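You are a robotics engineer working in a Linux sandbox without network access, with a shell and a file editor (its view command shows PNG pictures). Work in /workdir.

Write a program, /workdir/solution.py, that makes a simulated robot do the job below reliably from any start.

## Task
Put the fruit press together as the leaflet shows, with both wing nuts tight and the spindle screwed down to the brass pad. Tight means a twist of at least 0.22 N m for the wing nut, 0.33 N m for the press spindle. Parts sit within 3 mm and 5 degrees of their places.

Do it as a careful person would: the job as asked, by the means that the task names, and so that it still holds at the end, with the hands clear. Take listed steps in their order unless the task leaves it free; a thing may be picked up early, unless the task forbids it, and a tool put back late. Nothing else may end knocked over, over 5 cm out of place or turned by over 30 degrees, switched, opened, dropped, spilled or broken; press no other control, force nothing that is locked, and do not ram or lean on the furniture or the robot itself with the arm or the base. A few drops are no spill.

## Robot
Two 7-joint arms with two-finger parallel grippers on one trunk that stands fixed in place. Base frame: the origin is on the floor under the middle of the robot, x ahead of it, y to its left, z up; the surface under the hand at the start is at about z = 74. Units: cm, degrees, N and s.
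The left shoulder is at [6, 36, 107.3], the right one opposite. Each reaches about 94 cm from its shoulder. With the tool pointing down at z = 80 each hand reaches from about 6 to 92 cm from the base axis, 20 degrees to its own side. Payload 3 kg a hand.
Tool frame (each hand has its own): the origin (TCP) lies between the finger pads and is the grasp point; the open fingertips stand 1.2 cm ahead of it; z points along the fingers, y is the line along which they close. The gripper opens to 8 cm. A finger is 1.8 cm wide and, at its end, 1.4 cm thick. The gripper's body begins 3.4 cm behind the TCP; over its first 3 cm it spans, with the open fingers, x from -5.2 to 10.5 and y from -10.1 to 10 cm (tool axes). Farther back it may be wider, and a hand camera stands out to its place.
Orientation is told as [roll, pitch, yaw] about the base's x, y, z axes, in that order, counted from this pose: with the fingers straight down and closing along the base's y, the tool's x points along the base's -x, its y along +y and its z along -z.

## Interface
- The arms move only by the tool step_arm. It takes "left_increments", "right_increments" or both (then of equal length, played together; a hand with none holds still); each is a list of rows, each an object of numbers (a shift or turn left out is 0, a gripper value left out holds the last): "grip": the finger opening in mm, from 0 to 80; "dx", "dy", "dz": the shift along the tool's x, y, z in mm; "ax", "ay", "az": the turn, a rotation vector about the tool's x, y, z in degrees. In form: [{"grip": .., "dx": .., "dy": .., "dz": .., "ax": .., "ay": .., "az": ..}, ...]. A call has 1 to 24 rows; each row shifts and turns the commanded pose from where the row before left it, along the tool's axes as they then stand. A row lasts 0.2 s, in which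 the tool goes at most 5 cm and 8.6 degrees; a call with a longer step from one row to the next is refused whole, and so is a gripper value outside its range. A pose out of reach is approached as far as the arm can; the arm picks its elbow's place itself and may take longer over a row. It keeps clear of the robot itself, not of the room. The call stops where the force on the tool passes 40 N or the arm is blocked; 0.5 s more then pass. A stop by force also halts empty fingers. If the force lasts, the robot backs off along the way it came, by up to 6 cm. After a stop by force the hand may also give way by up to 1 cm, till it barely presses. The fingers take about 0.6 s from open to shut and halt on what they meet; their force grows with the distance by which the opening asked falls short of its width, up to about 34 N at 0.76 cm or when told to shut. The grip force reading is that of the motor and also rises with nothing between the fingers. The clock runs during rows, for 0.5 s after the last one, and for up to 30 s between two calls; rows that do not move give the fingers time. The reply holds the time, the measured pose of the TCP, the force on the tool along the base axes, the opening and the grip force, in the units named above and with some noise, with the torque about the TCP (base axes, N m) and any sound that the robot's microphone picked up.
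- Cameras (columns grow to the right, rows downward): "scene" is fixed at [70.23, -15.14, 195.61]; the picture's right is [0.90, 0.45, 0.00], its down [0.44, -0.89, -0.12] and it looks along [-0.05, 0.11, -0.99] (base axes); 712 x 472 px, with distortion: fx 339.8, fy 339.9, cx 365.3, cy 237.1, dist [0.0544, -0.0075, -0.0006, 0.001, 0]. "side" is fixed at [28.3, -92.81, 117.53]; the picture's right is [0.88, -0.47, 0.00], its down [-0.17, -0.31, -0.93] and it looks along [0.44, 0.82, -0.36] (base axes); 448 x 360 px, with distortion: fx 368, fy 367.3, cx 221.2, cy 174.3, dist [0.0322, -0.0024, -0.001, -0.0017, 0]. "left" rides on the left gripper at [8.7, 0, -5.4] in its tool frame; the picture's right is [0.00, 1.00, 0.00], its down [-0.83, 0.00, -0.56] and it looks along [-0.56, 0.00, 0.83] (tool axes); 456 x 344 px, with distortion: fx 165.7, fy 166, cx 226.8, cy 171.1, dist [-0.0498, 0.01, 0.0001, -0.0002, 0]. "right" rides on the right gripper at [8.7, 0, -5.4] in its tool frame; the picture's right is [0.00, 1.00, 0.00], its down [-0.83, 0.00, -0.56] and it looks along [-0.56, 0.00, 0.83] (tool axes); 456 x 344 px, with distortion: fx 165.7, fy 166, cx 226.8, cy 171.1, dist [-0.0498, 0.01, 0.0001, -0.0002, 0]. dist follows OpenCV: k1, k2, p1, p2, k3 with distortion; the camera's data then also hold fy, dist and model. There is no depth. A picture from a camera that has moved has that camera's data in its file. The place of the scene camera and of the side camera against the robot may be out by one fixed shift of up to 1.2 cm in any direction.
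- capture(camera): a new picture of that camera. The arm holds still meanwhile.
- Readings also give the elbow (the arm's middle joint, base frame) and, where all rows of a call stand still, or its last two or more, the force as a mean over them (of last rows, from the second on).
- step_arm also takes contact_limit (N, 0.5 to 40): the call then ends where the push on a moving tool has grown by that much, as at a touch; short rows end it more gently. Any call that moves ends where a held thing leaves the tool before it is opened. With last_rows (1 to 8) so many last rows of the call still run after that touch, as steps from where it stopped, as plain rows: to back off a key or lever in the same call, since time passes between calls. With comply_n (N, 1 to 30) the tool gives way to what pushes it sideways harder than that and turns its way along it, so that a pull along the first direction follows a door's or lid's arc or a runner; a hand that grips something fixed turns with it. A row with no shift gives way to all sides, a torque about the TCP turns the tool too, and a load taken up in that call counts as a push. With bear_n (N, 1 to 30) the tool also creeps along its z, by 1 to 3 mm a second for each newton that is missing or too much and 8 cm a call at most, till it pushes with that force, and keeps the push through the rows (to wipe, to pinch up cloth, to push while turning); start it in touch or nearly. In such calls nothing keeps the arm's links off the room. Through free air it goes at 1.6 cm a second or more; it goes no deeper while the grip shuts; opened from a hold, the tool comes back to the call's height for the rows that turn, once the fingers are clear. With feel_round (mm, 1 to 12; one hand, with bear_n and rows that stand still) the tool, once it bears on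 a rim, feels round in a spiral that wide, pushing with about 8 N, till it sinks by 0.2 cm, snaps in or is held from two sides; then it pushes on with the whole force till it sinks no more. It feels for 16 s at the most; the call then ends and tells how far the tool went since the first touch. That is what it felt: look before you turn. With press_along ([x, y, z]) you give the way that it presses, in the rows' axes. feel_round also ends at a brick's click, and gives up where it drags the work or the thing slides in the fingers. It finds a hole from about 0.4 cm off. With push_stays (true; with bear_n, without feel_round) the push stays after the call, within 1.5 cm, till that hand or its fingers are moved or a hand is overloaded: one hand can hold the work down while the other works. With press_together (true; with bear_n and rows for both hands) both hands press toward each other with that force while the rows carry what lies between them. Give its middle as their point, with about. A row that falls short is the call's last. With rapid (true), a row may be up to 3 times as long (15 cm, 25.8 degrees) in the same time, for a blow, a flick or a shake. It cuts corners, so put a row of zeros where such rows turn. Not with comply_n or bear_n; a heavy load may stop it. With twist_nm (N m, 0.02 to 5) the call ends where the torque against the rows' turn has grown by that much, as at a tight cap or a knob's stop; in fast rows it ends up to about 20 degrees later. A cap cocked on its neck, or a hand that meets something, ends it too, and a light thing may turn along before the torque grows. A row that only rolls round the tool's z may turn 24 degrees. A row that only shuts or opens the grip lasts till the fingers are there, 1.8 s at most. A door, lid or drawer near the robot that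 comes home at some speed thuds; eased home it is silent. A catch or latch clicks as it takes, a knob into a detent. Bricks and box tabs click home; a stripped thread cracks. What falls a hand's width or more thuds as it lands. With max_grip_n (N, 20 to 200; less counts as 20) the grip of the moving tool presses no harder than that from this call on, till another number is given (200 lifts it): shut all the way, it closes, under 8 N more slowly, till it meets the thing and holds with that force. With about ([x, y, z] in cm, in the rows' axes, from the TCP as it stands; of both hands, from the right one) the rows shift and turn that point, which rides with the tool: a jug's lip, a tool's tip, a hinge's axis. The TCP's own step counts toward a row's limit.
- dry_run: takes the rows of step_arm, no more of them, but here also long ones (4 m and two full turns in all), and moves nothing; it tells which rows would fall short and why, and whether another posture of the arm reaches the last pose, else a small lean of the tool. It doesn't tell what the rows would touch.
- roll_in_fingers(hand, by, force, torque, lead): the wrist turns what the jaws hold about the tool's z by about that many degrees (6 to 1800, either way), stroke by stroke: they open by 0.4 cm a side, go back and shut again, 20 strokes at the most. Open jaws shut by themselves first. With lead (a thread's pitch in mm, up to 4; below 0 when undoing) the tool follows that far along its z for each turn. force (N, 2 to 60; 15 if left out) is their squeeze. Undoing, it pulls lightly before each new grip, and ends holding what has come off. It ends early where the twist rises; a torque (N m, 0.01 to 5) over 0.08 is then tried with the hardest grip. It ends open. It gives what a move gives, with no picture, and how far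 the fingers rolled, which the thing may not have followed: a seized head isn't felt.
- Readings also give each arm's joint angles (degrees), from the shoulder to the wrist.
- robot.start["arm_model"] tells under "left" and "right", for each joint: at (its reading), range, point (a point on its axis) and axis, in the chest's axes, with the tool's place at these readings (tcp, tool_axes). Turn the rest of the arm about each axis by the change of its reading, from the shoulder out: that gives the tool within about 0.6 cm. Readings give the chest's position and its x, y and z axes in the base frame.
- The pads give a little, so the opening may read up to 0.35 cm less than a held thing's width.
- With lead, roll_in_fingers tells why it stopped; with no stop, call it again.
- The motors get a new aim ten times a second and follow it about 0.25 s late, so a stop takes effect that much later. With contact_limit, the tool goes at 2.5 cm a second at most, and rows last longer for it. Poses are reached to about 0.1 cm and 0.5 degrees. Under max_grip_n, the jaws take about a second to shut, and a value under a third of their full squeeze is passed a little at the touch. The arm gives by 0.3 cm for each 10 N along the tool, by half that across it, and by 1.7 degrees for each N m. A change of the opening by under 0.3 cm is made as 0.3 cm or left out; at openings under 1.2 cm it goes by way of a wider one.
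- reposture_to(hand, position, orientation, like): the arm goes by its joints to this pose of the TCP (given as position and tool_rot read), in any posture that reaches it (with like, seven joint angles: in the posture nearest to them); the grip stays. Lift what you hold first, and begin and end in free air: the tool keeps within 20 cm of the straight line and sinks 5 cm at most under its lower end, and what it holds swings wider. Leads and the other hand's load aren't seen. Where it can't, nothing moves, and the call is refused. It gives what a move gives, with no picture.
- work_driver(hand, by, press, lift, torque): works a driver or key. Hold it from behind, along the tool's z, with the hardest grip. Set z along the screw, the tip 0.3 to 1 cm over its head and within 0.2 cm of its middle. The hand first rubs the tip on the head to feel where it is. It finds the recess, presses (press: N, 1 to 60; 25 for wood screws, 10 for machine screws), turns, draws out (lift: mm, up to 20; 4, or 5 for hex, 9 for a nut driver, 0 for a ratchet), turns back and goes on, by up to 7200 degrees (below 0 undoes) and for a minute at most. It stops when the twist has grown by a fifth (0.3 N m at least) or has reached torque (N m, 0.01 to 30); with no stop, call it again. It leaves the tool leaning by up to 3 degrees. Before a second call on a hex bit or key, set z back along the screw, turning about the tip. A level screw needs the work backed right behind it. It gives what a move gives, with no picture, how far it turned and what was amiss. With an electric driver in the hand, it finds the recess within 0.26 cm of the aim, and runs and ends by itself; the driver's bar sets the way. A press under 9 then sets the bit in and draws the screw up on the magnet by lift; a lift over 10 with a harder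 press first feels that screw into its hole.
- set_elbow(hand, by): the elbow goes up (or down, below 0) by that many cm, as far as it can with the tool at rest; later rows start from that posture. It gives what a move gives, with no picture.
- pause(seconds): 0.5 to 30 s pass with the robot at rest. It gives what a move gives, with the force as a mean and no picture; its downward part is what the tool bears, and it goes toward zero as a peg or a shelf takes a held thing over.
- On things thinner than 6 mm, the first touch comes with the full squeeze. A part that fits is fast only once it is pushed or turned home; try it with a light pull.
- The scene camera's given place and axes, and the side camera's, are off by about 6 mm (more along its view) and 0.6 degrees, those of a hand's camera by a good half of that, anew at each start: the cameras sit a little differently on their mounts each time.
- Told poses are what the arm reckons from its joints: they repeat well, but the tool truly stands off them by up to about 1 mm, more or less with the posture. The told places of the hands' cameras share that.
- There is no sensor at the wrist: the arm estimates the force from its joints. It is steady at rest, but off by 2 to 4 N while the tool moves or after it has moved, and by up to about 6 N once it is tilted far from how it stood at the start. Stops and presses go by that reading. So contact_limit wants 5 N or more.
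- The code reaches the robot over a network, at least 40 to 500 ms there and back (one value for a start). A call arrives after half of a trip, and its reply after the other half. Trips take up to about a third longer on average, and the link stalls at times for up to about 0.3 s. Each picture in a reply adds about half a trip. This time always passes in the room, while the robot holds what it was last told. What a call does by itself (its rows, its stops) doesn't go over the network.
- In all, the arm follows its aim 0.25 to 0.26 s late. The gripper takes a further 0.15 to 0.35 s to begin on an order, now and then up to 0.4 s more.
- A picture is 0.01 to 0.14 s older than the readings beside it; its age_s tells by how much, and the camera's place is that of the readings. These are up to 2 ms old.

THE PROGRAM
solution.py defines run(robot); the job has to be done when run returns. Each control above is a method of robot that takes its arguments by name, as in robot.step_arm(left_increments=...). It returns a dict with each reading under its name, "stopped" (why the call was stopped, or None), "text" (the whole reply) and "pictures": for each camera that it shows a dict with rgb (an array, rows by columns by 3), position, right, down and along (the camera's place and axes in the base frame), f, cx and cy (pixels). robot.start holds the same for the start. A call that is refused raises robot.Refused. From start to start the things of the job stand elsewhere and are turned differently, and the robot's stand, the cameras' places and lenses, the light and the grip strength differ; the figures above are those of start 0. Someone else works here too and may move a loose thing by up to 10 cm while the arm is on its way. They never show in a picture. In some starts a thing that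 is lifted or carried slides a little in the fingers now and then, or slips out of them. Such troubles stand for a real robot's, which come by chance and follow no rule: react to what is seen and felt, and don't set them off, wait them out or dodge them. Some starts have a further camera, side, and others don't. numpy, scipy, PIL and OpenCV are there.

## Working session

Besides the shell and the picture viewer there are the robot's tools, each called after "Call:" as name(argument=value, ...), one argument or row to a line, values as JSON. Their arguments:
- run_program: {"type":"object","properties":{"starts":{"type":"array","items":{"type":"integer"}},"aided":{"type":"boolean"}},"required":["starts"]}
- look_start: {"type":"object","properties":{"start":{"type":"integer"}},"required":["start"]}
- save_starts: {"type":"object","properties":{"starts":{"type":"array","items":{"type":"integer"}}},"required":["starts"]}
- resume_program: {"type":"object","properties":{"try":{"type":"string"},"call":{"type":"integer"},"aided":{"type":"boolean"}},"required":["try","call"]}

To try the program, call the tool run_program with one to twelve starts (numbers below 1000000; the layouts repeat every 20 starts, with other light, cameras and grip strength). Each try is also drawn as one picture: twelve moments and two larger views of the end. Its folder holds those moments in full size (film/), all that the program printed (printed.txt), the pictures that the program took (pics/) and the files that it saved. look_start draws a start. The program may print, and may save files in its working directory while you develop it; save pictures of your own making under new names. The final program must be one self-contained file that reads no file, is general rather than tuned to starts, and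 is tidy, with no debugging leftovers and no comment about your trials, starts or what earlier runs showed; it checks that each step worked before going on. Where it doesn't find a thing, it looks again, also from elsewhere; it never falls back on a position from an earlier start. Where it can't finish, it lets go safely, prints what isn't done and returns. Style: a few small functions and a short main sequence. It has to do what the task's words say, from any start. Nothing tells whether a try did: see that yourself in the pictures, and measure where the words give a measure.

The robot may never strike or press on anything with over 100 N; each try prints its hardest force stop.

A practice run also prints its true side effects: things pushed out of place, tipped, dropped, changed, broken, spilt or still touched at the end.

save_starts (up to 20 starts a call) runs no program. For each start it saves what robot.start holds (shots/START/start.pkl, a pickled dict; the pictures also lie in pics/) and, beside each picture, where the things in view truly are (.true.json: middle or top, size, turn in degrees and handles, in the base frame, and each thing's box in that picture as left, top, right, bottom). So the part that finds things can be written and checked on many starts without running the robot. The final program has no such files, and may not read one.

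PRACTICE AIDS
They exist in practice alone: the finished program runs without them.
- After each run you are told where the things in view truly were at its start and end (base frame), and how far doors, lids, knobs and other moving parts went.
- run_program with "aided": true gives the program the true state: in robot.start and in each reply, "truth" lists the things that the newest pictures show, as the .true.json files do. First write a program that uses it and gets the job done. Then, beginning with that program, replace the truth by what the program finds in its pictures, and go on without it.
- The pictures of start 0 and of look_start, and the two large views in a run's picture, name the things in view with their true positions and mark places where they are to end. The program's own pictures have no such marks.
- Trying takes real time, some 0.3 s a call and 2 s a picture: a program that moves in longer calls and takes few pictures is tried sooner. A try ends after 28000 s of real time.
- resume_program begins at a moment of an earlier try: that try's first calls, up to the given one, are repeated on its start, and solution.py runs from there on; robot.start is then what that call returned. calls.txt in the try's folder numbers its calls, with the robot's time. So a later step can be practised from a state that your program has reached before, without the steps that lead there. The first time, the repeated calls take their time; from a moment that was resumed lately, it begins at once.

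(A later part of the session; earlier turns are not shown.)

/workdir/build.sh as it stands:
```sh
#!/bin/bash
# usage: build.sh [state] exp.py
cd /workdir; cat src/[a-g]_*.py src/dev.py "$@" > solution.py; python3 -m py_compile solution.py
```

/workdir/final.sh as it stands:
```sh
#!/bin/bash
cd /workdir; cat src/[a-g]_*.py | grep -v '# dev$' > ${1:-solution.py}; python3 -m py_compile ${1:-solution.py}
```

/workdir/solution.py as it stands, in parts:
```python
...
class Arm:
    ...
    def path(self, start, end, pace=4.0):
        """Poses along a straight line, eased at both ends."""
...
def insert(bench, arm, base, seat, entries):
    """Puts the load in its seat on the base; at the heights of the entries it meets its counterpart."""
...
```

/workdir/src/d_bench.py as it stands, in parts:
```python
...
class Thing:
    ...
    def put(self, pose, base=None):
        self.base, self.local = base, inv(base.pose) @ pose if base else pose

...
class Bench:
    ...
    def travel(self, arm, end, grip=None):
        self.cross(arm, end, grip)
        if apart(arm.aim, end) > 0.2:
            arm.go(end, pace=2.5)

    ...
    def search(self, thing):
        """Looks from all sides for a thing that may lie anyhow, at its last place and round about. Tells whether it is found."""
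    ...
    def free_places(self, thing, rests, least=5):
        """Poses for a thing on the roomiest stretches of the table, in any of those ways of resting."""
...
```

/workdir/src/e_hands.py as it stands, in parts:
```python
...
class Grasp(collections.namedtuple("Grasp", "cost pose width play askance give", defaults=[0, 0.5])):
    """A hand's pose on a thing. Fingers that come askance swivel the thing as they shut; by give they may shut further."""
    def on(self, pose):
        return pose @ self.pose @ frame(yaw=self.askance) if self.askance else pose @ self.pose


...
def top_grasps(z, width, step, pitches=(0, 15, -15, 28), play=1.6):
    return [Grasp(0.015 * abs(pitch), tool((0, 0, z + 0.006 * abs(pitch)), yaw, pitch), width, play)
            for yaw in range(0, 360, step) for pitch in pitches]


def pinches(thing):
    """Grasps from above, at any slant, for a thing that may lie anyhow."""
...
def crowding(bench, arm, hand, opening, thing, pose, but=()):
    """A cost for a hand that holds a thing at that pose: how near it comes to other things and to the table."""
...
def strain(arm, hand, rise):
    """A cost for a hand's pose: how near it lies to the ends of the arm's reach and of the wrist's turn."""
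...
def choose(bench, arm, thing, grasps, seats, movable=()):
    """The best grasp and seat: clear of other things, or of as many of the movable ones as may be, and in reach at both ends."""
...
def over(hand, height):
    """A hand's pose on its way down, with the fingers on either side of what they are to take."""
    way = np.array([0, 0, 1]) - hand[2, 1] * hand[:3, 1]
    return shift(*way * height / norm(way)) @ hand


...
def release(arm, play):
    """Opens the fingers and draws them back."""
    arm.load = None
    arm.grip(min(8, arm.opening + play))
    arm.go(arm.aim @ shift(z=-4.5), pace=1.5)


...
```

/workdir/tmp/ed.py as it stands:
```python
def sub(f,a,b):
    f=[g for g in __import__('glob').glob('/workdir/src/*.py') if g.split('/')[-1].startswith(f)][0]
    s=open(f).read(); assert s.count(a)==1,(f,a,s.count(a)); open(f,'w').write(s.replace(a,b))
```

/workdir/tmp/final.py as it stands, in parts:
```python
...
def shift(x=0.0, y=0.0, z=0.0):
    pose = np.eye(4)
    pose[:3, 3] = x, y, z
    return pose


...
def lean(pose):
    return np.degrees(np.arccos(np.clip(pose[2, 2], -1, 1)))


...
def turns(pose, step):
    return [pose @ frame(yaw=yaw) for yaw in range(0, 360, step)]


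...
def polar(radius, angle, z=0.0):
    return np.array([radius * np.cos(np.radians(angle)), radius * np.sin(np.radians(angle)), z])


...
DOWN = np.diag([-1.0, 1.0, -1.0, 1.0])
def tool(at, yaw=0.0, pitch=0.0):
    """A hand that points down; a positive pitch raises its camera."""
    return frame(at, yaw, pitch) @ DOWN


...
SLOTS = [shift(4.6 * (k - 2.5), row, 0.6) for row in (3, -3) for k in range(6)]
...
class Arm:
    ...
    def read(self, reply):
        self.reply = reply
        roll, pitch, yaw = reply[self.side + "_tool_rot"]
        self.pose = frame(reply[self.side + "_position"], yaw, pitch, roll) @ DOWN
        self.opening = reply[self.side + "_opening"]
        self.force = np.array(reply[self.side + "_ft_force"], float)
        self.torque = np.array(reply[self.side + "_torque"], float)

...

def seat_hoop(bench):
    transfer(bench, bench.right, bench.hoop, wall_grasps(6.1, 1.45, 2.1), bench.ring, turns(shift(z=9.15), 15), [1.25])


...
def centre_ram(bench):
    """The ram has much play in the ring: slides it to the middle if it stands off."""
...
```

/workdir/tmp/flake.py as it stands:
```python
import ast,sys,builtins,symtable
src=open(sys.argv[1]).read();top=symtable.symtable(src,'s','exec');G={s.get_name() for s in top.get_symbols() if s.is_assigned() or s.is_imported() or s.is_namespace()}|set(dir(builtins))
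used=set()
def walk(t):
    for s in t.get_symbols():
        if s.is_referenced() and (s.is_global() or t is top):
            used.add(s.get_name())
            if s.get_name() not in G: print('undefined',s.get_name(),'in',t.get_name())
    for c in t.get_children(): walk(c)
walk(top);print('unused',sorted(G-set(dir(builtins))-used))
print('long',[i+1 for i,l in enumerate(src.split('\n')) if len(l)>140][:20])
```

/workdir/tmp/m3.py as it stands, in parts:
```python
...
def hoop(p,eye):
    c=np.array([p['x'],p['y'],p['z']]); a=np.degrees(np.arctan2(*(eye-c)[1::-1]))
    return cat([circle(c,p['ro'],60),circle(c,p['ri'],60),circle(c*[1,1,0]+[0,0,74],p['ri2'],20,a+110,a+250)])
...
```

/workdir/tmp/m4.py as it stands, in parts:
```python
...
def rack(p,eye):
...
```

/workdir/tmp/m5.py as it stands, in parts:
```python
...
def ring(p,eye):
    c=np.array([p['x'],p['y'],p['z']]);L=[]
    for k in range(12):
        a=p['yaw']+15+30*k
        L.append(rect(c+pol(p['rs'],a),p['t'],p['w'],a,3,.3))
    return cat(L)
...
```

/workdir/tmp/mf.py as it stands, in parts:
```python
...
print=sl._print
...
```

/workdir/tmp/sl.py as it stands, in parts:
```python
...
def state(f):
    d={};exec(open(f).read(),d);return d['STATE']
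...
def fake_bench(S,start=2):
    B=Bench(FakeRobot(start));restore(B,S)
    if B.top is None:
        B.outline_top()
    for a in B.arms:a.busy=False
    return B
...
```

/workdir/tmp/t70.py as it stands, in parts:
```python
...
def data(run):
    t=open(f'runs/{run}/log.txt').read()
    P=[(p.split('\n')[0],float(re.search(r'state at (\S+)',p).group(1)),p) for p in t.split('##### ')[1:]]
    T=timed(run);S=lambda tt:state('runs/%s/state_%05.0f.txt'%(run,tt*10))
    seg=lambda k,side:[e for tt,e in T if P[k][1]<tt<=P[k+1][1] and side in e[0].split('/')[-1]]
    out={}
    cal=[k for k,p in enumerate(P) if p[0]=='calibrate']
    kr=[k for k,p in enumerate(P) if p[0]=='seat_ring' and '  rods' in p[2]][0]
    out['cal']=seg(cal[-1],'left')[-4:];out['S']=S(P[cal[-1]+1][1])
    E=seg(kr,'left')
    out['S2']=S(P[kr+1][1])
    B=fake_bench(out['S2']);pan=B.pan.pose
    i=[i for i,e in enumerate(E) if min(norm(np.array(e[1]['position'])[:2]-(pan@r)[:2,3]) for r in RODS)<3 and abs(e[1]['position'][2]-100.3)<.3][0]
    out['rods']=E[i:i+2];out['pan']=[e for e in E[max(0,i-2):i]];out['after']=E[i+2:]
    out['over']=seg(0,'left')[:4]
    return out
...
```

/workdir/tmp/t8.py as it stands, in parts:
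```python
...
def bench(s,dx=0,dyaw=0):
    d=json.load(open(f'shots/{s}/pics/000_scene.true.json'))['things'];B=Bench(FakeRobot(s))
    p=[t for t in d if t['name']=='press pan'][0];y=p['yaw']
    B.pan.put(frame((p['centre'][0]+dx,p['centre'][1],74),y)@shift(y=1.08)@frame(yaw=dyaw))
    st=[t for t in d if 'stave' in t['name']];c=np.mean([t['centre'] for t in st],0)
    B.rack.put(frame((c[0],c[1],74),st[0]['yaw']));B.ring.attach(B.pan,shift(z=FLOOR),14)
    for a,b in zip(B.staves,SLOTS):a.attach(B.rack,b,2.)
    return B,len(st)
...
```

```bash
cd /workdir && python3 - <<'E'
import sys;sys.path.insert(0,'tmp')
from ed import sub
sub('e_','np.clip(0.8, entry / 8, entry / 2)','min(max(entry - 0.5, entry / 2), 1.2)')
E
cp -r src src_040 && ./final.sh && python3 tmp/flake.py solution.py; wc -l solution.py; grep -n "dev\b\|print(\|open(\|pickle\|truth" solution.py; awk 'length>130' solution.py | wc -l; grep -n -A16 "def calibrate" solution.py
```

```text
unused ['ROD', 'WING', 'radii', 'run', 'x']
long []
1899 solution.py
1659:    print(f"The {thing.name} is tight at {arm.torque[2]:.2f} N m, after {turned + 0.75:.1f} turns.")
1661:        print("That is sooner than it should be: it may not be all the way down.")
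1850:            print(f"Setback: {setback}.")
1894:            print(f"Setback with {name}: {setback}.")
1899:    print(f"Not done: {name} and all that follows." if step else "The press is together.")
0
1047:    def calibrate(self, arm, thing):
1048-        """Finds how the camera sits on its mount, from views of a thing: far ones fix its turn, near ones its shift."""
1049-        views = self.overview(arm)
1050-        self.find(thing)
1051-        views += self.views(arm, carry(thing.pose, (0, 0, 2)), (19, 0, 30), (15, 70, 0), (14, 0, -15), (15, -100, 0))
1052-        guess = up(thing.pose, TABLE - thing.pose[2, 3])
1053-        pose, support = fit(thing.shape, guess, views, reach=8, others=self.near(guess, thing), calibrate=True)
1054-        if support < 0.65:
1055-            arm.skew = np.eye(4)
1056-            raise Setback(f"the views of the {thing.name} do not agree")
1057-        thing.put(pose)
1058-        arm.calibrated = True
1059-
1060-    def measure(self, thing, views, reach, load=None, guesses=()):
1061-        """The place of a thing, with all that it carries, by views that have to show enough of its edges."""
1062-        def result(guess, spread):
1063-            return fit(shape, up(guess, thing.height - guess[2, 3]), views, spread, reach, others,
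```

Call:
run_program(
  starts=[306,307,311,314],
)

```text
start 306: the program ran to its end; ended at 1272 s after 739 calls; force stops 0; side effects: none; picture: runs/040_start306/film.png
truly, at the start (base frame, cm): press pan middle [65.8, -2.1, 82.9], turned -91.0 degrees; socket ring middle [69.6, 28.6, 75.0], turned 92.0 degrees; oak stave middle [49.6, 37.8, 79.6], turned -93.0 degrees; oak stave middle [49.4, 33.2, 79.6], turned -93.0 degrees; oak stave middle [49.2, 28.6, 79.6], turned -93.0 degrees; oak stave middle [49.0, 24.0, 79.6], turned -93.0 degrees; oak stave middle [48.8, 19.4, 79.6], turned -93.0 degrees; oak stave middle [48.6, 14.9, 79.6], turned -93.0 degrees; oak stave middle [55.6, 37.5, 79.6], turned -93.0 degrees; oak stave middle [55.4, 33.0, 79.6], turned -93.0 degrees; oak stave middle [55.2, 28.4, 79.6], turned -93.0 degrees; oak stave middle [55.0, 23.8, 79.6], turned -93.0 degrees; oak stave middle [54.8, 19.2, 79.6], turned -93.0 degrees; oak stave middle [54.5, 14.6, 79.6], turned -93.0 degrees; top hoop middle [80.4, -26.0, 74.7], turned -89.0 degrees; beech ram middle [84.6, -43.7, 79.4], turned 63.0 degrees
truly, at the end (base frame, cm): press pan middle [65.8, -2.1, 82.9], turned -91.0 degrees; socket ring middle [66.9, -2.0, 78.0], turned 89.0 degrees; oak stave middle [62.7, 2.2, 82.4], turned 44.0 degrees; oak stave middle [65.5, 3.8, 82.4], turned 14.0 degrees; oak stave middle [68.5, 3.7, 82.4], turned -15.0 degrees; oak stave middle [71.2, 2.1, 82.4], turned -45.0 degrees; oak stave middle [72.7, -0.6, 82.4], turned -76.0 degrees; oak stave middle [71.1, -6.3, 82.4], turned -136.0 degrees; oak stave middle [61.1, -0.4, 82.4], turned -106.0 degrees; oak stave middle [61.1, -3.5, 82.4], turned -76.0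 degrees; oak stave middle [62.6, -6.2, 82.4], turned -46.0 degrees; oak stave middle [65.2, -7.8, 82.4], turned -15.0 degrees; oak stave middle [68.4, -7.8, 82.4], turned 14.0 degrees; oak stave middle [72.6, -3.7, 82.4], turned -106.0 degrees; top hoop middle [66.9, -2.0, 86.9], turned -91.0 degrees; beech ram middle [67.0, -2.2, 82.4], turned 152.0 degrees
Setback with the bar: no way to take the ram to its place.
Setback with the bar: no way to take the ram to its place.
Setback with the bar: no way to take the ram to its place.
Setback with the bar: no way to take the ram to its place.
Setback with the bar: no way to take the ram to its place.
Setback with the bar: no way to take the ram to its place.
Setback with the bar: no way to take the ram to its place.
Setback with the bar: no way to take the ram to its place.
Setback with the bar: no way to take the ram to its place.
Setback with the bar: no way to take the ram to its place.
Not done: the bar and all that follows.

start 307: the program ran to its end; ended at 1818 s after 898 calls; force stops 0; side effects: none; picture: runs/040_start307/film.png
truly, at the start (base frame, cm): press pan middle [57.5, 6.1, 82.9], turned 84.0 degrees; socket ring middle [60.8, 36.4, 75.0], turned 32.0 degrees; oak stave middle [38.2, 49.6, 79.6], turned -94.0 degrees; oak stave middle [37.9, 45.0, 79.6], turned -94.0 degrees; oak stave middle [37.5, 40.4, 79.6], turned -94.0 degrees; oak stave middle [37.2, 35.8, 79.6], turned -94.0 degrees; oak stave middle [36.9, 31.2, 79.6], turned -94.0 degrees; oak stave middle [36.5, 26.6, 79.6], turned -94.0 degrees; oak stave middle [44.2, 49.1, 79.6], turned -94.0 degrees; oak stave middle [43.8, 44.6, 79.6], turned -94.0 degrees; oak stave middle [43.5, 40.0, 79.6], turned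 -94.0 degrees; oak stave middle [43.2, 35.4, 79.6], turned -94.0 degrees; oak stave middle [42.9, 30.8, 79.6], turned -94.0 degrees; oak stave middle [42.5, 26.2, 79.6], turned -94.0 degrees; top hoop middle [62.0, -17.0, 74.7], turned -90.0 degrees; beech ram middle [74.0, -40.9, 79.4], turned 91.0 degrees
truly, at the end (base frame, cm): press pan middle [57.5, 6.1, 82.9], turned 84.0 degrees; socket ring middle [56.4, 6.3, 78.0], turned -96.0 degrees; oak stave middle [50.8, 8.5, 82.4], turned -111.0 degrees; oak stave middle [50.5, 5.4, 82.4], turned -82.0 degrees; oak stave middle [51.7, 2.5, 82.4], turned -52.0 degrees; oak stave middle [54.2, 0.7, 82.4], turned 159.0 degrees; oak stave middle [57.3, 0.4, 82.4], turned 9.0 degrees; oak stave middle [60.1, 1.6, 82.4], turned 39.0 degrees; oak stave middle [52.6, 11.0, 82.4], turned 39.0 degrees; oak stave middle [55.5, 12.3, 82.4], turned 9.0 degrees; oak stave middle [58.5, 11.9, 82.4], turned -21.0 degrees; oak stave middle [61.0, 10.1, 82.4], turned -52.0 degrees; oak stave middle [62.3, 7.2, 82.4], turned -82.0 degrees; oak stave middle [62.0, 4.1, 82.4], turned -111.0 degrees; top hoop middle [56.4, 6.4, 86.9], turned -70.0 degrees; beech ram middle [56.5, 6.3, 82.4], turned 174.0 degrees
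Setback with the bar: the bar has slipped out of the fingers.
The nut is tight at 0.80 N m, after 6.1 turns.
The nut is tight at 0.74 N m, after 6.2 turns.
The spindle is tight at 0.76 N m, after 4.3 turns.
The press is together.

start 311: the program ran to its end; ended at 1472 s after 917 calls; force stops 0; side effects: none; picture: runs/040_start311/film.png
truly, at the start (base frame, cm): press pan middle [59.8, -4.1, 82.9], turned 95.0 degrees; socket ring middle [65.0, 30.0, 75.0], turned 177.0 degrees; oak stave middle [44.4, 38.0, 79.6], turned -90.0 degrees; oak stave middle [44.4, 33.4, 79.6], turned -90.0 degrees; oak stave middle [44.4, 28.8, 79.6], turned -90.0 degrees; oak stave middle [44.5, 24.2, 79.6], turned -90.0 degrees; oak stave middle [44.5, 19.6, 79.6], turned -90.0 degrees; oak stave middle [44.5, 15.0, 79.6], turned -90.0 degrees; oak stave middle [50.4, 38.0, 79.6], turned -90.0 degrees; oak stave middle [50.4, 33.4, 79.6], turned -90.0 degrees; oak stave middle [50.4, 28.8, 79.6], turned -90.0 degrees; oak stave middle [50.5, 24.2, 79.6], turned -90.0 degrees; oak stave middle [50.5, 19.6, 79.6], turned -90.0 degrees; oak stave middle [50.5, 15.0, 79.6], turned -90.0 degrees; top hoop middle [67.0, -27.0, 74.7], turned -90.0 degrees; beech ram middle [65.0, -41.4, 79.4], turned -99.0 degrees
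truly, at the end (base frame, cm): press pan middle [59.8, -4.1, 82.9], turned 95.0 degrees; socket ring middle [58.6, -4.1, 78.0], turned 95.0 degrees; oak stave middle [52.7, -3.0, 82.4], turned -100.0 degrees; oak stave middle [53.0, -6.1, 82.4], turned -70.0 degrees; oak stave middle [54.7, -8.6, 82.4], turned -40.0 degrees; oak stave middle [57.5, -10.0, 82.4], turned -10.0 degrees; oak stave middle [60.6, -9.7, 82.4], turned 20.0 degrees; oak stave middle [63.2, -7.9, 82.4], turned -130.0 degrees; oak stave middle [54.1, -0.2, 82.4], turned 50.0 degrees; oak stave middle [56.6, 1.6, 82.4], turned 20.0 degrees; oak stave middle [59.7, 1.8, 82.4], turned -10.0 degrees; oak stave middle [62.5, 0.5, 82.4], turned -40.0 degrees; oak stave middle [64.3, -2.0, 82.4], turned -71.0 degrees; oak stave middle [64.5, -5.2, 82.4], turned -101.0 degrees; top hoop middle [58.7, -4.1, 86.9], turned -71.0 degrees; beech ram middle [58.8, -4.1, 82.4], turned -95.0 degrees
Setback with the ram: the ram is not where it was.
The nut is tight at 0.67 N m, after 6.2 turns.
The nut is tight at 0.66 N m, after 6.2 turns.
The spindle is tight at 0.72 N m, after 4.0 turns.
The press is together.

start 314: the program ran to its end; ended at 1347 s after 777 calls; force stops 0; side effects: none; picture: runs/040_start314/film.png
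truly, at the start (base frame, cm): press pan middle [53.3, 6.0, 82.9], turned -85.0 degrees; socket ring middle [59.6, 46.0, 75.0], turned 56.0 degrees; oak stave middle [34.0, 49.2, 79.6], turned -92.0 degrees; oak stave middle [33.8, 44.6, 79.6], turned -92.0 degrees; oak stave middle [33.7, 40.0, 79.6], turned -92.0 degrees; oak stave middle [33.6, 35.4, 79.6], turned -92.0 degrees; oak stave middle [33.5, 30.8, 79.6], turned -92.0 degrees; oak stave middle [33.3, 26.2, 79.6], turned -92.0 degrees; oak stave middle [40.0, 49.0, 79.6], turned -92.0 degrees; oak stave middle [39.8, 44.4, 79.6], turned -92.0 degrees; oak stave middle [39.7, 39.8, 79.6], turned -92.0 degrees; oak stave middle [39.6, 35.2, 79.6], turned -92.0 degrees; oak stave middle [39.5, 30.6, 79.6], turned -92.0 degrees; oak stave middle [39.3, 26.1, 79.6], turned -92.0 degrees; top hoop middle [57.9, -21.7, 74.7], turned -115.0 degrees; beech ram middle [66.8, -38.4, 79.4], turned -92.0 degrees
truly, at the end (base frame, cm): press pan middle [53.3, 6.1, 82.9], turned -84.0 degrees; socket ring middle [54.4, 6.2, 78.0], turned 96.0 degrees; oak stave middle [49.8, 10.0, 82.4], turned 51.0 degrees; oak stave middle [52.2, 11.8, 82.4], turned 21.0 degrees; oak stave middle [55.3, 12.1, 82.4], turned 171.0 degrees; oak stave middle [58.1, 10.9, 82.4], turned -39.0 degrees; oak stave middle [60.0, 8.3, 82.4], turned -69.0 degrees; oak stave middle [60.3, 5.3, 82.4], turned -99.0 degrees; oak stave middle [48.4, 7.2, 82.4], turned -99.0 degrees; oak stave middle [48.7, 4.1, 82.4], turned -69.0 degrees; oak stave middle [50.6, 1.6, 82.4], turned -39.0 degrees; oak stave middle [53.4, 0.4, 82.4], turned 171.0 degrees; oak stave middle [56.5, 0.7, 82.4], turned 21.0 degrees; oak stave middle [59.0, 2.5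, 82.4], turned -129.0 degrees; top hoop middle [54.4, 6.3, 86.9], turned -94.0 degrees; beech ram middle [54.5, 6.1, 82.4], turned -86.0 degrees
The nut is tight at 0.89 N m, after 6.2 turns.
The nut is tight at 0.67 N m, after 6.1 turns.
The spindle is tight at 0.69 N m, after 4.0 turns.
The press is together.
```

```bash
cd /workdir && ls runs/040_start306 runs/040_start306/film && tail -30 runs/040_start306/calls.txt && ls runs/040_start306/pics | grep png | sort -n | tail -50 | tr '\n' ' '; grep -h "centre ram\|centre ring" runs/03*_start*/log.txt | tr '\n' ';'; grep -c "choose ram" runs/03*_start*/log.txt | tr '\n' ' '
```

```text
runs/040_start306:
calls.txt
film
film.png
pics
printed.txt
solution.py

runs/040_start306/film:
00_0s.png
01_51s.png
02_99s.png
03_140s.png
04_204s.png
05_290s.png
06_444s.png
07_613s.png
08_761s.png
09_894s.png
10_1104s.png
11_1272s.png
710 1199.5 s capture
711 1202.3 s step_arm
712 1203.3 s step_arm
713 1203.5 s capture
714 1219.9 s step_arm
715 1220.9 s step_arm
716 1221.2 s capture
717 1223.7 s step_arm
718 1224.7 s step_arm
719 1224.9 s capture
720 1227.2 s step_arm
721 1231.9 s step_arm
722 1233.9 s step_arm
723 1234.8 s step_arm
724 1235.1 s capture
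725 1238.9 s step_arm
726 1240.1 s step_arm
727 1241.0 s step_arm
728 1241.3 s capture
729 1244.2 s step_arm
730 1245.1 s step_arm
731 1245.4 s capture
732 1260.0 s step_arm
733 1261.0 s step_arm
734 1261.3 s capture
735 1263.9 s step_arm
736 1265.0 s step_arm
737 1265.2 s capture
738 1267.5 s step_arm
739 1272.2 s step_arm
608_right.png 611_right.png 618_right.png 621_right.png 625_right.png 631_right.png 635_right.png 638_right.png 641_right.png 644_right.png 650_right.png 654_right.png 657_right.png 660_right.png 663_right.png 668_right.png 672_right.png 676_right.png 679_right.png 682_right.png 687_right.png 691_right.png 694_right.png 698_right.png 701_right.png 706_right.png 710_right.png 713_right.png 716_right.png 719_right.png 725_right.png 729_right.png 732_right.png 735_right.png 738_right.png 743_right.png 747_right.png 750_right.png 754_right.png 758_right.png 764_right.png 768_right.png 771_right.png 774_right.png 777_right.png 782_right.png 787_right.png 790_right.png 793_right.png 796_right.png   centre ring [0.04 0.04];  centre ram [-0.22 -0.01];  centre ram [-0.09  0.03];  centre ring [-0.09  0.08];  centre ring [-0.09  0.08];  centre ram [ 0.01 -0.03];  centre ring [ 0.1  -0.03];  centre ram [-0.12 -0.04];  centre ring [0.03 0.01];  centre ram [-0.03  0.05];  centre ring [-0.05 -0.05];  centre ram [-0.02 -0.04];  centre ring [ 0.06 -0.03];  centre ram [-0.02  0.04];  centre ring [-0.11 -0.09];  centre ram [-0.02  0.  ];  centre ring [ 0.04 -0.06];  centre ram [-0.02 -0.03];  centre ring [ 0.01 -0.07];  centre ram [-0.05  0.1 ];  centre ring [-0.   -0.09];  centre ram [-0.11  0.04];  centre ring [-0.01 -0.11];  centre ram [0.02 0.09];  centre ring [ 0.06 -0.08];  centre ram [0.03 0.12];  centre ring [ 0.02 -0.07];  centre ram [-0.04  0.15];  centre ring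 [ 0.07 -0.  ];  centre ram [-0.04  0.09];  centre ring [-0.03 -0.07];  centre ram [ 0.1 -0. ];  centre ram [0.06 0.01];runs/030_start5/log.txt:0 runs/031_start40/log.txt:3 runs/031_start47/log.txt:1 runs/031_start49/log.txt:1 runs/031_start51/log.txt:1 runs/032_start12/log.txt:1 runs/032_start13/log.txt:1 runs/032_start14/log.txt:1 runs/032_start15/log.txt:7 runs/033_start14/log.txt:2 runs/033_start15/log.txt:2 runs/033_start17/log.txt:6 runs/033_start19/log.txt:3 runs/034_start112/log.txt:1 runs/034_start114/log.txt:1 runs/034_start115/log.txt:1 runs/034_start117/log.txt:1 runs/035_start10/log.txt:2 runs/035_start16/log.txt:1 runs/035_start3/log.txt:1 runs/035_start6/log.txt:1 runs/036_start118/log.txt:1 runs/036_start119/log.txt:1 runs/036_start121/log.txt:1 runs/036_start122/log.txt:1 runs/037_start122/log.txt:0 runs/038_start122/log.txt:0 runs/039_start200/log.txt:1 runs/039_start203/log.txt:1 runs/039_start204/log.txt:1 runs/039_start205/log.txt:1 runs/039_start207/log.txt:1 runs/039_start208/log.txt:1 runs/039_start209/log.txt:1 runs/039_start211/log.txt:1 
```

View /workdir/runs/040_start306/film.png

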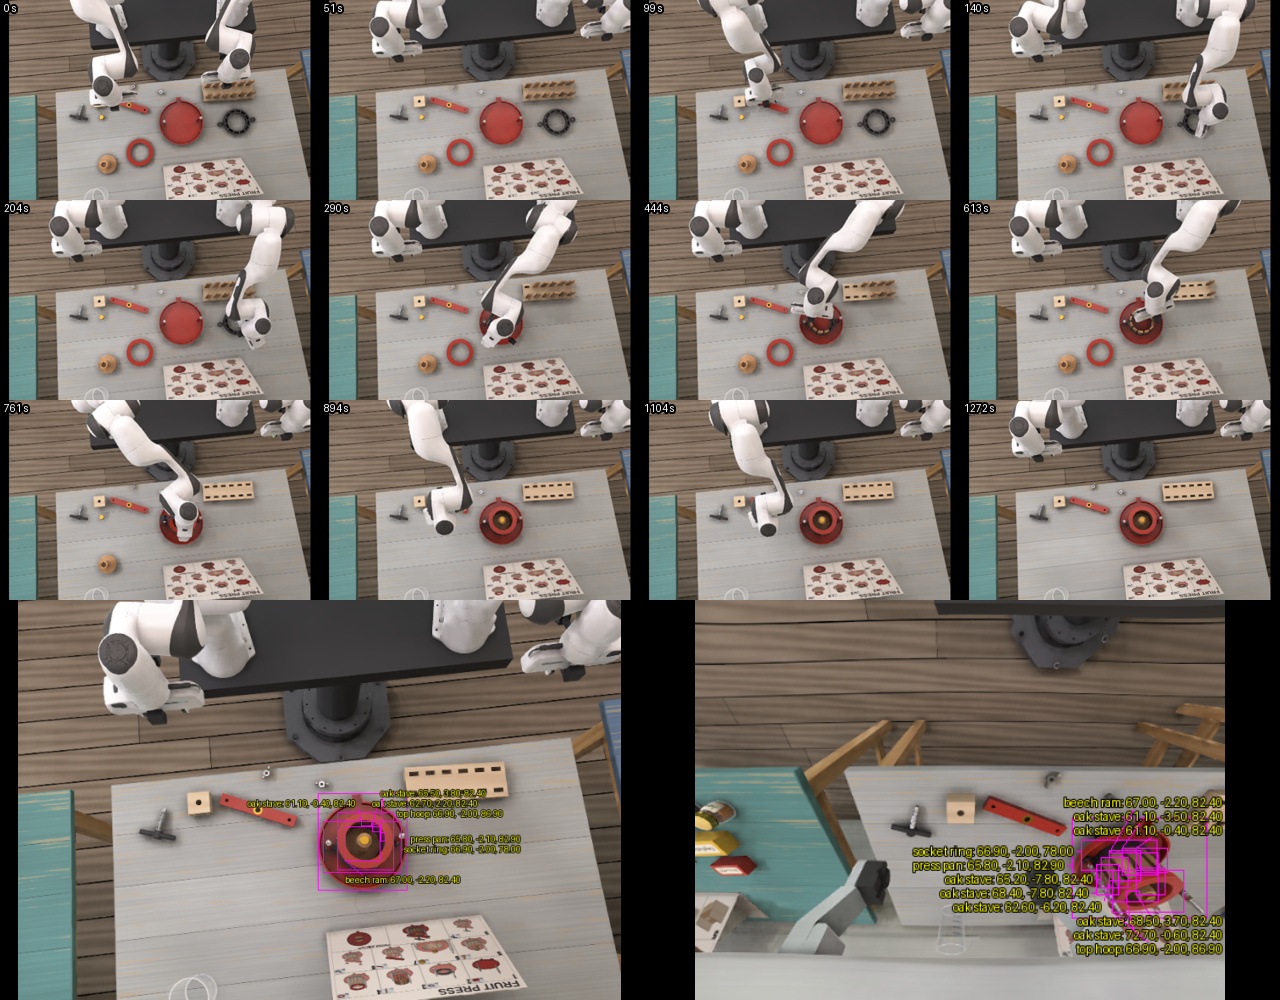

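```bash
cd /workdir && cat > tmp/t74.py <<'E'
from mf import *
import multiprocessing as mp
def one(run):
    t=open(f'runs/{run}/log.txt').read()
    P=[(p.split('\n')[0],float(re.search(r'state at (\S+)',p).group(1)),p) for p in t.split('##### ')[1:]]
    k=[k for k,p in enumerate(P) if p[0]=='seat_bar']
    if not k: return
    B=fake_bench(state('runs/%s/state_%05.0f.txt'%(run,P[k[0]][1]*10)));A=B.right;ram=B.ram
    out=[]
    for z,play in ((9.9,1.6),(10.1,1.6),(10.2,1.2),(10.3,1.0)):
        n=0
        for ang in (0,90,180,270):
            pose=shift(*polar(.15,ang))@ram.pose
            n+=any(strain(A,pose@g.pose,12)<np.inf and crowding(B,A,pose@g.pose,g.width+g.play,ram,pose)<np.inf for g in top_grasps(z,3.8,15,(0,15,-15),play))
        out.append(n)
    return run,out,np.round([B.ring.pose[2,3],B.hoop.pose[2,3],ram.pose[2,3]],2)
runs=[r.split('/')[1] for r in sorted(glob.glob('runs/03[1-69]_start*')) if glob.glob(r+'/s000_rod.jpg')]
if __name__=='__main__':
    for r in mp.Pool(4).map(one,runs):
        if r: print(*r)
E
time python3 tmp/t74.py
```

```text
031_start40 [0, 0, 4, 4] [76.84 86.24 76.96]
031_start51 [0, 4, 4, 4] [76.8  86.2  76.99]
032_start12 [0, 4, 4, 4] [77.05 86.2  76.99]
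032_start13 [0, 4, 4, 4] [77.04 86.19 76.98]
032_start14 [0, 4, 4, 4] [76.98 86.13 76.98]
033_start15 [4, 4, 4, 4] [76.92 74.   76.93]
033_start17 [4, 4, 4, 4] [77.03 74.   76.98]
034_start114 [0, 4, 4, 4] [77.04 86.19 76.97]
034_start115 [0, 4, 4, 4] [77.05 86.2  76.99]
034_start117 [0, 4, 4, 4] [77.04 86.19 76.98]
035_start10 [4, 4, 4, 4] [77.02 74.   76.96]
035_start3 [4, 4, 4, 4] [76.93 74.   76.96]
035_start6 [4, 4, 4, 4] [76.95 74.   76.97]
036_start118 [0, 4, 4, 4] [77.02 86.17 76.99]
036_start119 [0, 4, 4, 4] [77.02 86.17 76.98]
036_start121 [0, 4, 4, 4] [77.08 86.23 77.  ]
036_start122 [0, 4, 4, 4] [76.99 86.14 76.99]
039_start200 [0, 4, 4, 4] [77.07 86.22 76.99]
039_start203 [0, 4, 4, 4] [77.01 86.16 76.97]
039_start204 [0, 4, 4, 4] [77.11 86.26 77.  ]
039_start205 [0, 4, 4, 4] [77.08 86.23 76.99]
039_start207 [0, 4, 4, 4] [77.06 86.21 77.  ]
039_start208 [0, 4, 4, 4] [77.03 86.18 77.  ]
039_start209 [0, 4, 4, 4] [77.04 86.19 77.  ]
039_start211 [0, 4, 4, 4] [77.05 86.2  76.99]
real	0m22.714s
user	0m43.150s
sys	0m0.202s
```

```bash
cd /workdir && python3 - <<'E'
import sys;sys.path.insert(0,'tmp')
from ed import sub
sub('g_','''        grasp, middle = choose(bench, arm, ram, top_grasps(9.9, 3.8, 15, (0, 15, -15)), [shift(*miss) @ ram.pose])
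        bench.travel(arm, over(grasp.on(ram.pose), 3), grip=5.4)
''','''        grasps = top_grasps(10.2, 3.8, 15, (0, 15, -15), 1.2) + top_grasps(10.7, 3.8, 15, (0, 15, -15), 1.2)
        grasp, middle = choose(bench, arm, ram, grasps, [shift(*miss) @ ram.pose])
        bench.travel(arm, over(grasp.on(ram.pose), 3), grip=grasp.width + grasp.play)
''')
sub('g_','''        release(arm, 1.6)


def seat_pad''','''        release(arm, grasp.play)


def seat_pad''')
sub('g_','''    centre_ram(bench)
''','''    try:
        centre_ram(bench)
    except NoWay:
        print("The ram stands a little off the middle, and the fingers cannot get at it.")
''')
E
cat > tmp/t75.py <<'E'
from mf import *
import multiprocessing as mp,sl
choose.__globals__['print']=lambda *a,**k:None
def one(run):
    t=open(f'runs/{run}/log.txt').read()
    P=[(p.split('\n')[0],float(re.search(r'state at (\S+)',p).group(1)),p) for p in t.split('##### ')[1:]]
    at=lambda name,i=0:fake_bench(state('runs/%s/state_%05.0f.txt'%(run,[p for p in P if p[0]==name][i][1]*10)))
    out=[]
    for d,ang in ((.2,0),(.2,100),(.35,200),(.5,290),(.5,45)):
        B=at('seat_bar');A=B.right;B.call=lambda a:None;ram=B.ram;mid=ram.pose;ram.put(shift(*polar(d,ang))@mid,ram.base)
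        try:
            g,s=choose(B,A,ram,top_grasps(10.2,3.8,15,(0,15,-15),1.2)+top_grasps(10.7,3.8,15,(0,15,-15),1.2),[mid]);out.append((round(g.pose[2,3],1),round(lean(g.pose@DOWN))))
        except NoWay: out.append(None)
    # staves back to the rack
    B=at('seat_hoop');B.call=lambda a:None;n=0
    G=[Grasp(abs(x) + 0.02 * abs(pitch), tool((x, 0, 9.6 + 0.006 * abs(pitch)), yaw, pitch), 1.0, 1.6) for x in (0, 0.6, -0.6) for yaw in (0, 180) for pitch in (0, 7, -7, 15, -15, 26, -26, 36)]
    for st in B.staves:
        try: choose(B,B.left,st,G,[B.rack.pose@t for s in SLOTS for t in turns(s,180)]);n+=1
        except NoWay: pass
    # moving things aside
    ms=[]
    for nm in ('ring','hoop','ram','pad','bar','spindle','nut'):
        B=at('seat_ring');B.call=lambda a:None;th=B.nuts[0] if nm=='nut' else getattr(B,nm);ok=False
        if th.local is None: continue
        for A in B.arms:
            try: choose(B,A,th,pinches(th),B.free_places(th,[th.rest]));ok=True;break
            except NoWay: pass
        if not ok: ms.append(nm)
    return run,out,n,ms
runs=[r.split('/')[1] for r in sorted(glob.glob('runs/03[469]_start*')) if glob.glob(r+'/s000_rod.jpg')]
if __name__=='__main__':
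    for r in mp.Pool(4).map(one,runs): print(*r)
E
time python3 tmp/t75.py 2>&1 | tail -30
```

```text
034_start114 [(np.float64(10.7), 0), (np.float64(10.7), 0), (np.float64(10.7), 0), (np.float64(10.7), 0), (np.float64(10.7), 0)] 12 []
034_start115 [(np.float64(10.7), 0), (np.float64(10.7), 0), (np.float64(10.7), 0), (np.float64(10.7), 0), (np.float64(10.7), 0)] 12 ['bar']
034_start117 [(np.float64(10.7), 0), (np.float64(10.7), 0), (np.float64(10.7), 0), (np.float64(10.7), 0), (np.float64(10.7), 0)] 12 []
036_start118 [(np.float64(10.7), 0), (np.float64(10.7), 0), (np.float64(10.7), 0), (np.float64(10.7), 0), (np.float64(10.7), 0)] 12 ['bar']
036_start119 [(np.float64(10.7), 0), (np.float64(10.7), 0), (np.float64(10.7), 0), (np.float64(10.7), 0), (np.float64(10.7), 0)] 12 ['bar']
036_start121 [(np.float64(10.7), 0), (np.float64(10.7), 0), (np.float64(10.7), 0), (np.float64(10.7), 0), (np.float64(10.7), 0)] 12 []
036_start122 [(np.float64(10.7), 0), (np.float64(10.7), 0), (np.float64(10.7), 0), (np.float64(10.7), 0), (np.float64(10.7), 0)] 12 []
039_start200 [(np.float64(10.8), 15), (np.float64(10.8), 15), (np.float64(10.8), 15), (np.float64(10.8), 15), (np.float64(10.8), 15)] 9 []
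039_start203 [(np.float64(10.8), 15), (np.float64(10.8), 15), (np.float64(10.8), 15), (np.float64(10.8), 15), (np.float64(10.8), 15)] 9 []
039_start204 [(np.float64(10.7), 0), (np.float64(10.7), 0), (np.float64(10.7), 0), (np.float64(10.7), 0), (np.float64(10.7), 0)] 12 []
039_start205 [(np.float64(10.7), 0), (np.float64(10.7), 0), (np.float64(10.7), 0), (np.float64(10.7), 0), (np.float64(10.7), 0)] 12 ['bar']
039_start207 [(np.float64(10.7), 0), (np.float64(10.7), 0), (np.float64(10.7), 0), (np.float64(10.7), 0), (np.float64(10.7), 0)] 12 []
039_start208 [(np.float64(10.7), 0), (np.float64(10.7), 0), (np.float64(10.7), 0), (np.float64(10.7), 0), (np.float64(10.7), 0)] 12 []
039_start209 [(np.float64(10.7), 0), (np.float64(10.7), 0), (np.float64(10.7), 0), (np.float64(10.7), 0), (np.float64(10.7), 0)] 9 []
039_start211 [(np.float64(10.7), 0), (np.float64(10.7), 0), (np.float64(10.7), 0), (np.float64(10.7), 0), (np.float64(10.7), 0)] 12 []
real	0m46.495s
user	1m30.671s
sys	0m0.648s
```

```bash
cd /workdir && python3 - <<'E'
import sys;sys.path.insert(0,'tmp')
from ed import sub
sub('g_','''        grasps = top_grasps(10.2, 3.8, 15, (0, 15, -15), 1.2) + top_grasps(10.7, 3.8, 15, (0, 15, -15), 1.2)
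        grasp, middle = choose(bench, arm, ram, grasps, [shift(*miss) @ ram.pose])
''','''        grasp, middle = choose(bench, arm, ram, top_grasps(10.35, 3.8, 15, (0, 15, -15), 1.2), [shift(*miss) @ ram.pose])
''')
s=open('tmp/t75.py').read().replace("top_grasps(10.2,3.8,15,(0,15,-15),1.2)+top_grasps(10.7,3.8,15,(0,15,-15),1.2)","top_grasps(10.35,3.8,15,(0,15,-15),1.2)").replace("out.append((round(g.pose[2,3],1),round(lean(g.pose@DOWN))))","out.append(round(lean(g.pose@DOWN)))").replace("B=at('seat_ring')","B=at('seat_'+nm if nm in ('ring','hoop','ram','pad','bar') else 'fasten_'+nm)")
open('tmp/t75.py','w').write(s)
E
time python3 tmp/t75.py 2>&1 | tail -30; cat build.sh tmp/res.py; cat tmp/inj.py | head -40; grep -n -A1 "##### seat_bar" runs/039_start*/log.txt | grep state
```

```text
multiprocessing.pool.RemoteTraceback: 
"""
Traceback (most recent call last):
  File "/workdir/tmp/t75.py", line 23, in one
    B=at('seat_'+nm if nm in ('ring','hoop','ram','pad','bar') else 'fasten_'+nm);B.call=lambda a:None;th=B.nuts[0] if nm=='nut' else getattr(B,nm);ok=False
  File "/workdir/tmp/t75.py", line 7, in <lambda>
    at=lambda name,i=0:fake_bench(state('runs/%s/state_%05.0f.txt'%(run,[p for p in P if p[0]==name][i][1]*10)))
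                                                                        ~~~~~~~~~~~~~~~~~~~~~~~~~~~~^^^
IndexError: list index out of range
"""

The above exception was the direct cause of the following exception:

Traceback (most recent call last):
  File "/workdir/tmp/t75.py", line 32, in <module>
    for r in mp.Pool(4).map(one,runs): print(*r)
             ~~~~~~~~~~~~~~^^^^^^^^^^
IndexError: list index out of range
#!/bin/bash
# usage: build.sh [state] exp.py
cd /workdir; cat src/[a-g]_*.py src/dev.py "$@" > solution.py; python3 -m py_compile solution.py

_init=Bench.__init__
def _resumed(self,robot):
    _init(self,robot)
    if robot.start['clock']>5: restore(self)
Bench.__init__=_resumed

# ---- drop injection (development only)
INJ=dict(t=None,n=0,rng=None,done=set(),count=0)
_take,_send,_retrieve,_steps=take,Arm.send,retrieve,steps
def take(bench,arm,thing,grasp):
    askew=thing.askew;_take(bench,arm,thing,grasp)
    if INJ['rng'] is None: INJ['rng']=np.random.default_rng(int(abs(bench.pan.pose[0,3])*1e4)+SEED)
    INJ['t']=None
    key=(id(thing),grasp.width)
    if not askew and INJ.setdefault(key,0)<REPEAT.get(thing.name,1):
        INJ[key]+=1
        if INJ['rng'].random()<CHANCE.get(thing.name,0): INJ['t']=arm.reply['clock']+INJ['rng'].uniform(*WHEN)
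def send(self,rows,**o):
    if self.load and INJ['t'] is not None and not o:
        k=max(0,int((INJ['t']-self.reply['clock']-.5)/.2))
        if k<len(rows):
            rows=[dict(r) for r in rows[:k+4]];rows[k]['grip']=self.opening*10+7;INJ['t']=None;INJ['count']+=1
            print('@@@ INJECT',self.load.name,'at',six(self.aim)[:3]);_send(self,rows);_send(self,[{},{}]);return _send(self,[{'grip':0.0}])
    return _send(self,rows,**o)
Arm.send=send
def retrieve(bench,thing):
    try:
        _retrieve(bench,thing)
        if thing in bench.staves and not thing.sure and not thing.askew: raise NoWay('not found')
    except NoWay as e:
        print('@@@ GIVE UP',thing.name,e)
        if thing not in bench.staves:
            INJ['gave']=INJ.get('gave',0)+1
            if INJ['gave']>1: INJ['count']=99
            raise
        thing.askew=False;bench.staves.remove(thing)
def steps(bench):
    if max(a.reply['clock'] for a in bench.arms)>LIMIT or INJ['count']>=99: return
    for s in _steps(bench):
        if s[0]==UNTIL: return
        if s[0] in SKIP: continue
        yield s
_screw=screw_down
def screw_down(arm,*a): return True if arm.load.name=='nut' and SKIP else _screw(arm,*a)
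runs/039_start200/log.txt-422-=== state at 886.6
runs/039_start203/log.txt-579-=== state at 1092.3
runs/039_start204/log.txt-577-=== state at 1048.8
runs/039_start205/log.txt-380-=== state at 854.0
runs/039_start207/log.txt-520-=== state at 934.5
runs/039_start208/log.txt-375-=== state at 786.8
runs/039_start209/log.txt-418-=== state at 910.3
runs/039_start211/log.txt-445-=== state at 936.1
runs/039_start211/log.txt-462-=== state at 967.2
real	0m48.904s
user	1m34.881s
sys	0m0.547s
```

```bash
cd /workdir && sed -i "s#runs/03\[469\]_start#runs/039_start#" tmp/t75.py && time python3 tmp/t75.py 2>&1 | tail -30; grep -n " 786.8 s" runs/039_start208/calls.txt; cat > tmp/bias.py <<'E'

_off=off_centre
BIAS=[np.array([.25,.2])]
def off_centre(bench,arm,thing):
    m=_off(bench,arm,thing)
    return m+BIAS.pop() if BIAS and thing is bench.ram else m
_steps=steps
def steps(bench):
    if not bench.bar.base: yield from _steps(bench)
E
./build.sh runs/039_start208/state_07868.txt tmp/res.py tmp/bias.py
```

```text
039_start200 [0, 0, 0, 0, 15] 9 []
039_start203 [0, 0, 0, 0, 15] 9 []
039_start204 [0, 0, 0, 0, 0] 12 []
039_start205 [0, 0, 0, 0, 0] 12 []
039_start207 [0, 0, 0, 0, 0] 12 []
039_start208 [0, 0, 0, 0, 0] 12 []
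039_start209 [0, 0, 0, 0, 0] 9 []
039_start211 [0, 0, 0, 0, 0] 12 []
554:554 786.8 s step_arm
real	0m25.011s
user	0m48.363s
sys	0m0.411s
```

Call:
resume_program(
  try="runs/039_start208",
  call=554,
)

```text
start 208: the program ran to its end; ended at 877 s after 71 calls; force stops 0; side effects: none; picture: runs/041_start208/film.png
truly, at the start (base frame, cm): press pan middle [60.5, -4.8, 82.9], turned -90.0 degrees; socket ring middle [71.8, 19.3, 75.0], turned -172.0 degrees; oak stave middle [49.7, 34.5, 79.6], turned -91.0 degrees; oak stave middle [49.6, 29.9, 79.6], turned -91.0 degrees; oak stave middle [49.5, 25.3, 79.6], turned -91.0 degrees; oak stave middle [49.5, 20.7, 79.6], turned -91.0 degrees; oak stave middle [49.4, 16.1, 79.6], turned -91.0 degrees; oak stave middle [49.3, 11.5, 79.6], turned -91.0 degrees; oak stave middle [55.7, 34.4, 79.6], turned -91.0 degrees; oak stave middle [55.6, 29.8, 79.6], turned -91.0 degrees; oak stave middle [55.5, 25.2, 79.6], turned -91.0 degrees; oak stave middle [55.5, 20.6, 79.6], turned -91.0 degrees; oak stave middle [55.4, 16.0, 79.6], turned -91.0 degrees; oak stave middle [55.3, 11.4, 79.6], turned -91.0 degrees; top hoop middle [78.2, -37.3, 74.7], turned 1.0 degrees; beech ram middle [78.1, -54.8, 79.4], turned -71.0 degrees
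truly, at the end (base frame, cm): press pan middle [60.5, -4.8, 82.9], turned -90.0 degrees; socket ring middle [61.7, -4.7, 78.0], turned 90.0 degrees; oak stave middle [57.4, -0.4, 82.4], turned 45.0 degrees; oak stave middle [60.1, 1.1, 82.4], turned 16.0 degrees; oak stave middle [63.2, 1.1, 82.4], turned -15.0 degrees; oak stave middle [65.9, -0.4, 82.4], turned -45.0 degrees; oak stave middle [67.4, -3.1, 82.4], turned -75.0 degrees; oak stave middle [67.4, -6.2, 82.4], turned -105.0 degrees; oak stave middle [55.8, -3.1, 82.4], turned -105.0 degrees; oak stave middle [55.8, -6.2, 82.4], turned -74.0 degrees; oak stave middle [57.4, -8.9, 82.4], turned -44.0 degrees; oak stave middle [60.1, -10.5, 82.4], turned -15.0 degrees; oak stave middle [63.2, -10.4, 82.4], turned 15.0 degrees; oak stave middle [65.9, -8.9, 82.4], turned -135.0 degrees; top hoop middle [61.7, -4.6, 86.9], turned 31.0 degrees; beech ram middle [61.7, -4.6, 82.4], turned -55.0 degrees
The press is together.
```

```bash
cd /workdir && cut -c1-170 runs/041_start208/log.txt; grep -n -A22 "^def centre_ram" src/g_job.py
```

```text
##### seat_bar
=== state at 788.0
  elbow 27.2 42.6 20.3 [27.2, 42.5, 20.3]
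  rods [-0.01 -0.02  0.    0.    0.    0.01] 0.98
    [s000]
    [s001]
  sight ram [-0.08 -0.1  -0.02  0.    0.   -0.  ] 0.91
  centre ram [-0.03  0.15]
choose ram 0.78 [61.75 -4.97 87.33  0.    0.   45.24] [61.96 -4.62 87.33  0.    0.   45.24]
  elbow 27.2 42.5 20.3 [27.2, 42.5, 20.3]
  elbow 27.2 42.3 20.4 [27.1, 42.2, 20.4]
  rods [ 0.01 -0.01  0.    0.    0.    0.05] 0.97
    [s002]
    [s003]
  sight ram [-0.08 -0.24  0.01  0.    0.   -0.  ] 0.91
  centre ram [-0.23  0.05]
choose ram 0.74 [61.94 -4.87 87.34  0.    0.   45.29] [61.71 -4.82 87.34  0.    0.   45.29]
  elbow 27.1 42.2 20.4 [27.1, 42.2, 20.4]
  elbow 27.1 42.2 20.4 [27.0, 42.1, 20.5]
  rods [ 0.01  0.02 -0.01  0.    0.    0.08] 0.98
    [s004]
    [s005]
  sight ram [ 0.06 -0.    0.    0.    0.    0.  ] 0.87
  centre ram [-0.06 -0.01]
choose bar 0.06 [ 58.67 -31.37  75.45   0.     0.    93.7 ] [61.73 -4.84 90.68  0.    0.   90.29]
  elbow 27.0 42.1 20.5 [27.0, 42.1, 20.5]
  sight bar [-0.   -0.01 -0.03  0.    0.   -0.02] 0.98
  sight bar [0.01 0.01 0.03 0.   0.   0.01] 0.9
  shut t=850.1 [ 58.69 -31.39  75.44  -0.     0.1   93.7 ] F [-2.1 -0.9  0.9] T [ 0.25 -0.14  0.06] open 3.2 37.6  
  held [ 0.   -0.04 -0.03 -0.02 -0.17  0.  ] 0.73
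  slid? [ 0.01 -0.04 -0.05 -0.05 -0.49  0.03] 0.75 False
  sight pan [ 0.04  0.04 -0.02  0.    0.   -2.17] 0.66
    [s006]
  held [ 0.01  0.01 -0.02  0.01 -0.12  0.04] 0.77
  slid? [ 0.02  0.   -0.04  0.05 -0.28  0.08] 0.74 False
  sight pan [ 0.05  0.05  0.    0.    0.   -0.32] 0.63
    [s007]
  miss [-0.06 -0.04  0.04  0.01  0.01 -0.14]
  held [-0.01 -0.04 -0.01 -0.   -0.02 -0.1 ] 0.84
  slid? [-0.   -0.04 -0.01  0.01 -0.07 -0.08] 0.85 False
  STOP t=867.9 [61.71 -4.87 90.73 -0.    0.4  90.2 ] F [ 0.8 -1.1 -2.9] T [0.05 0.13 0.07] open 3.18 38.0 stopped in row 8 (right hand): the force on the tool changed 
  lowered, 0.11 left t=867.9 [61.71 -4.87 90.73 -0.    0.4  90.2 ] F [ 0.8 -1.1 -2.9] T [0.05 0.13 0.07] open 3.18 38.0 stopped in row 8 (right hand): the force on the to
  stands [ 0.09 -0.04  0.06 -0.2  -0.03 -0.05] 0.92
    [s008]
  elbow 10.4 24.2 20.8 [10.4, 24.1, 20.8]
The press is together.
47:def centre_ram(bench):
48-    """The ram has much play in the ring: slides it to the middle if it stands off."""
49-    arm, ram = bench.right, bench.ram
50-    for _ in range(3):
51-        miss = off_centre(bench, arm, ram)
52-        if norm(miss) < 0.18:
53-            break
54-        grasp, middle = choose(bench, arm, ram, top_grasps(10.35, 3.8, 15, (0, 15, -15), 1.2), [shift(*miss) @ ram.pose])
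55-        bench.travel(arm, over(grasp.on(ram.pose), 3), grip=grasp.width + grasp.play)
56-        arm.go(grasp.on(ram.pose), pace=1)
57-        arm.grip(0)
58-        arm.go(shift(*miss) @ arm.aim)
59-        ram.put(middle, ram.base)
60-        release(arm, grasp.play)
61-
62-
63-def seat_pad(bench):
64-    grasps = top_grasps(2.2, 2.35, 15, (0, 15, -15, 25))
65-    transfer(bench, bench.right, bench.pad, grasps, bench.ram, turns(shift(z=10.1), 15), [0.7])
66-
67-
68-def seat_bar(bench):
69-    bench.find(bench.bar)
```

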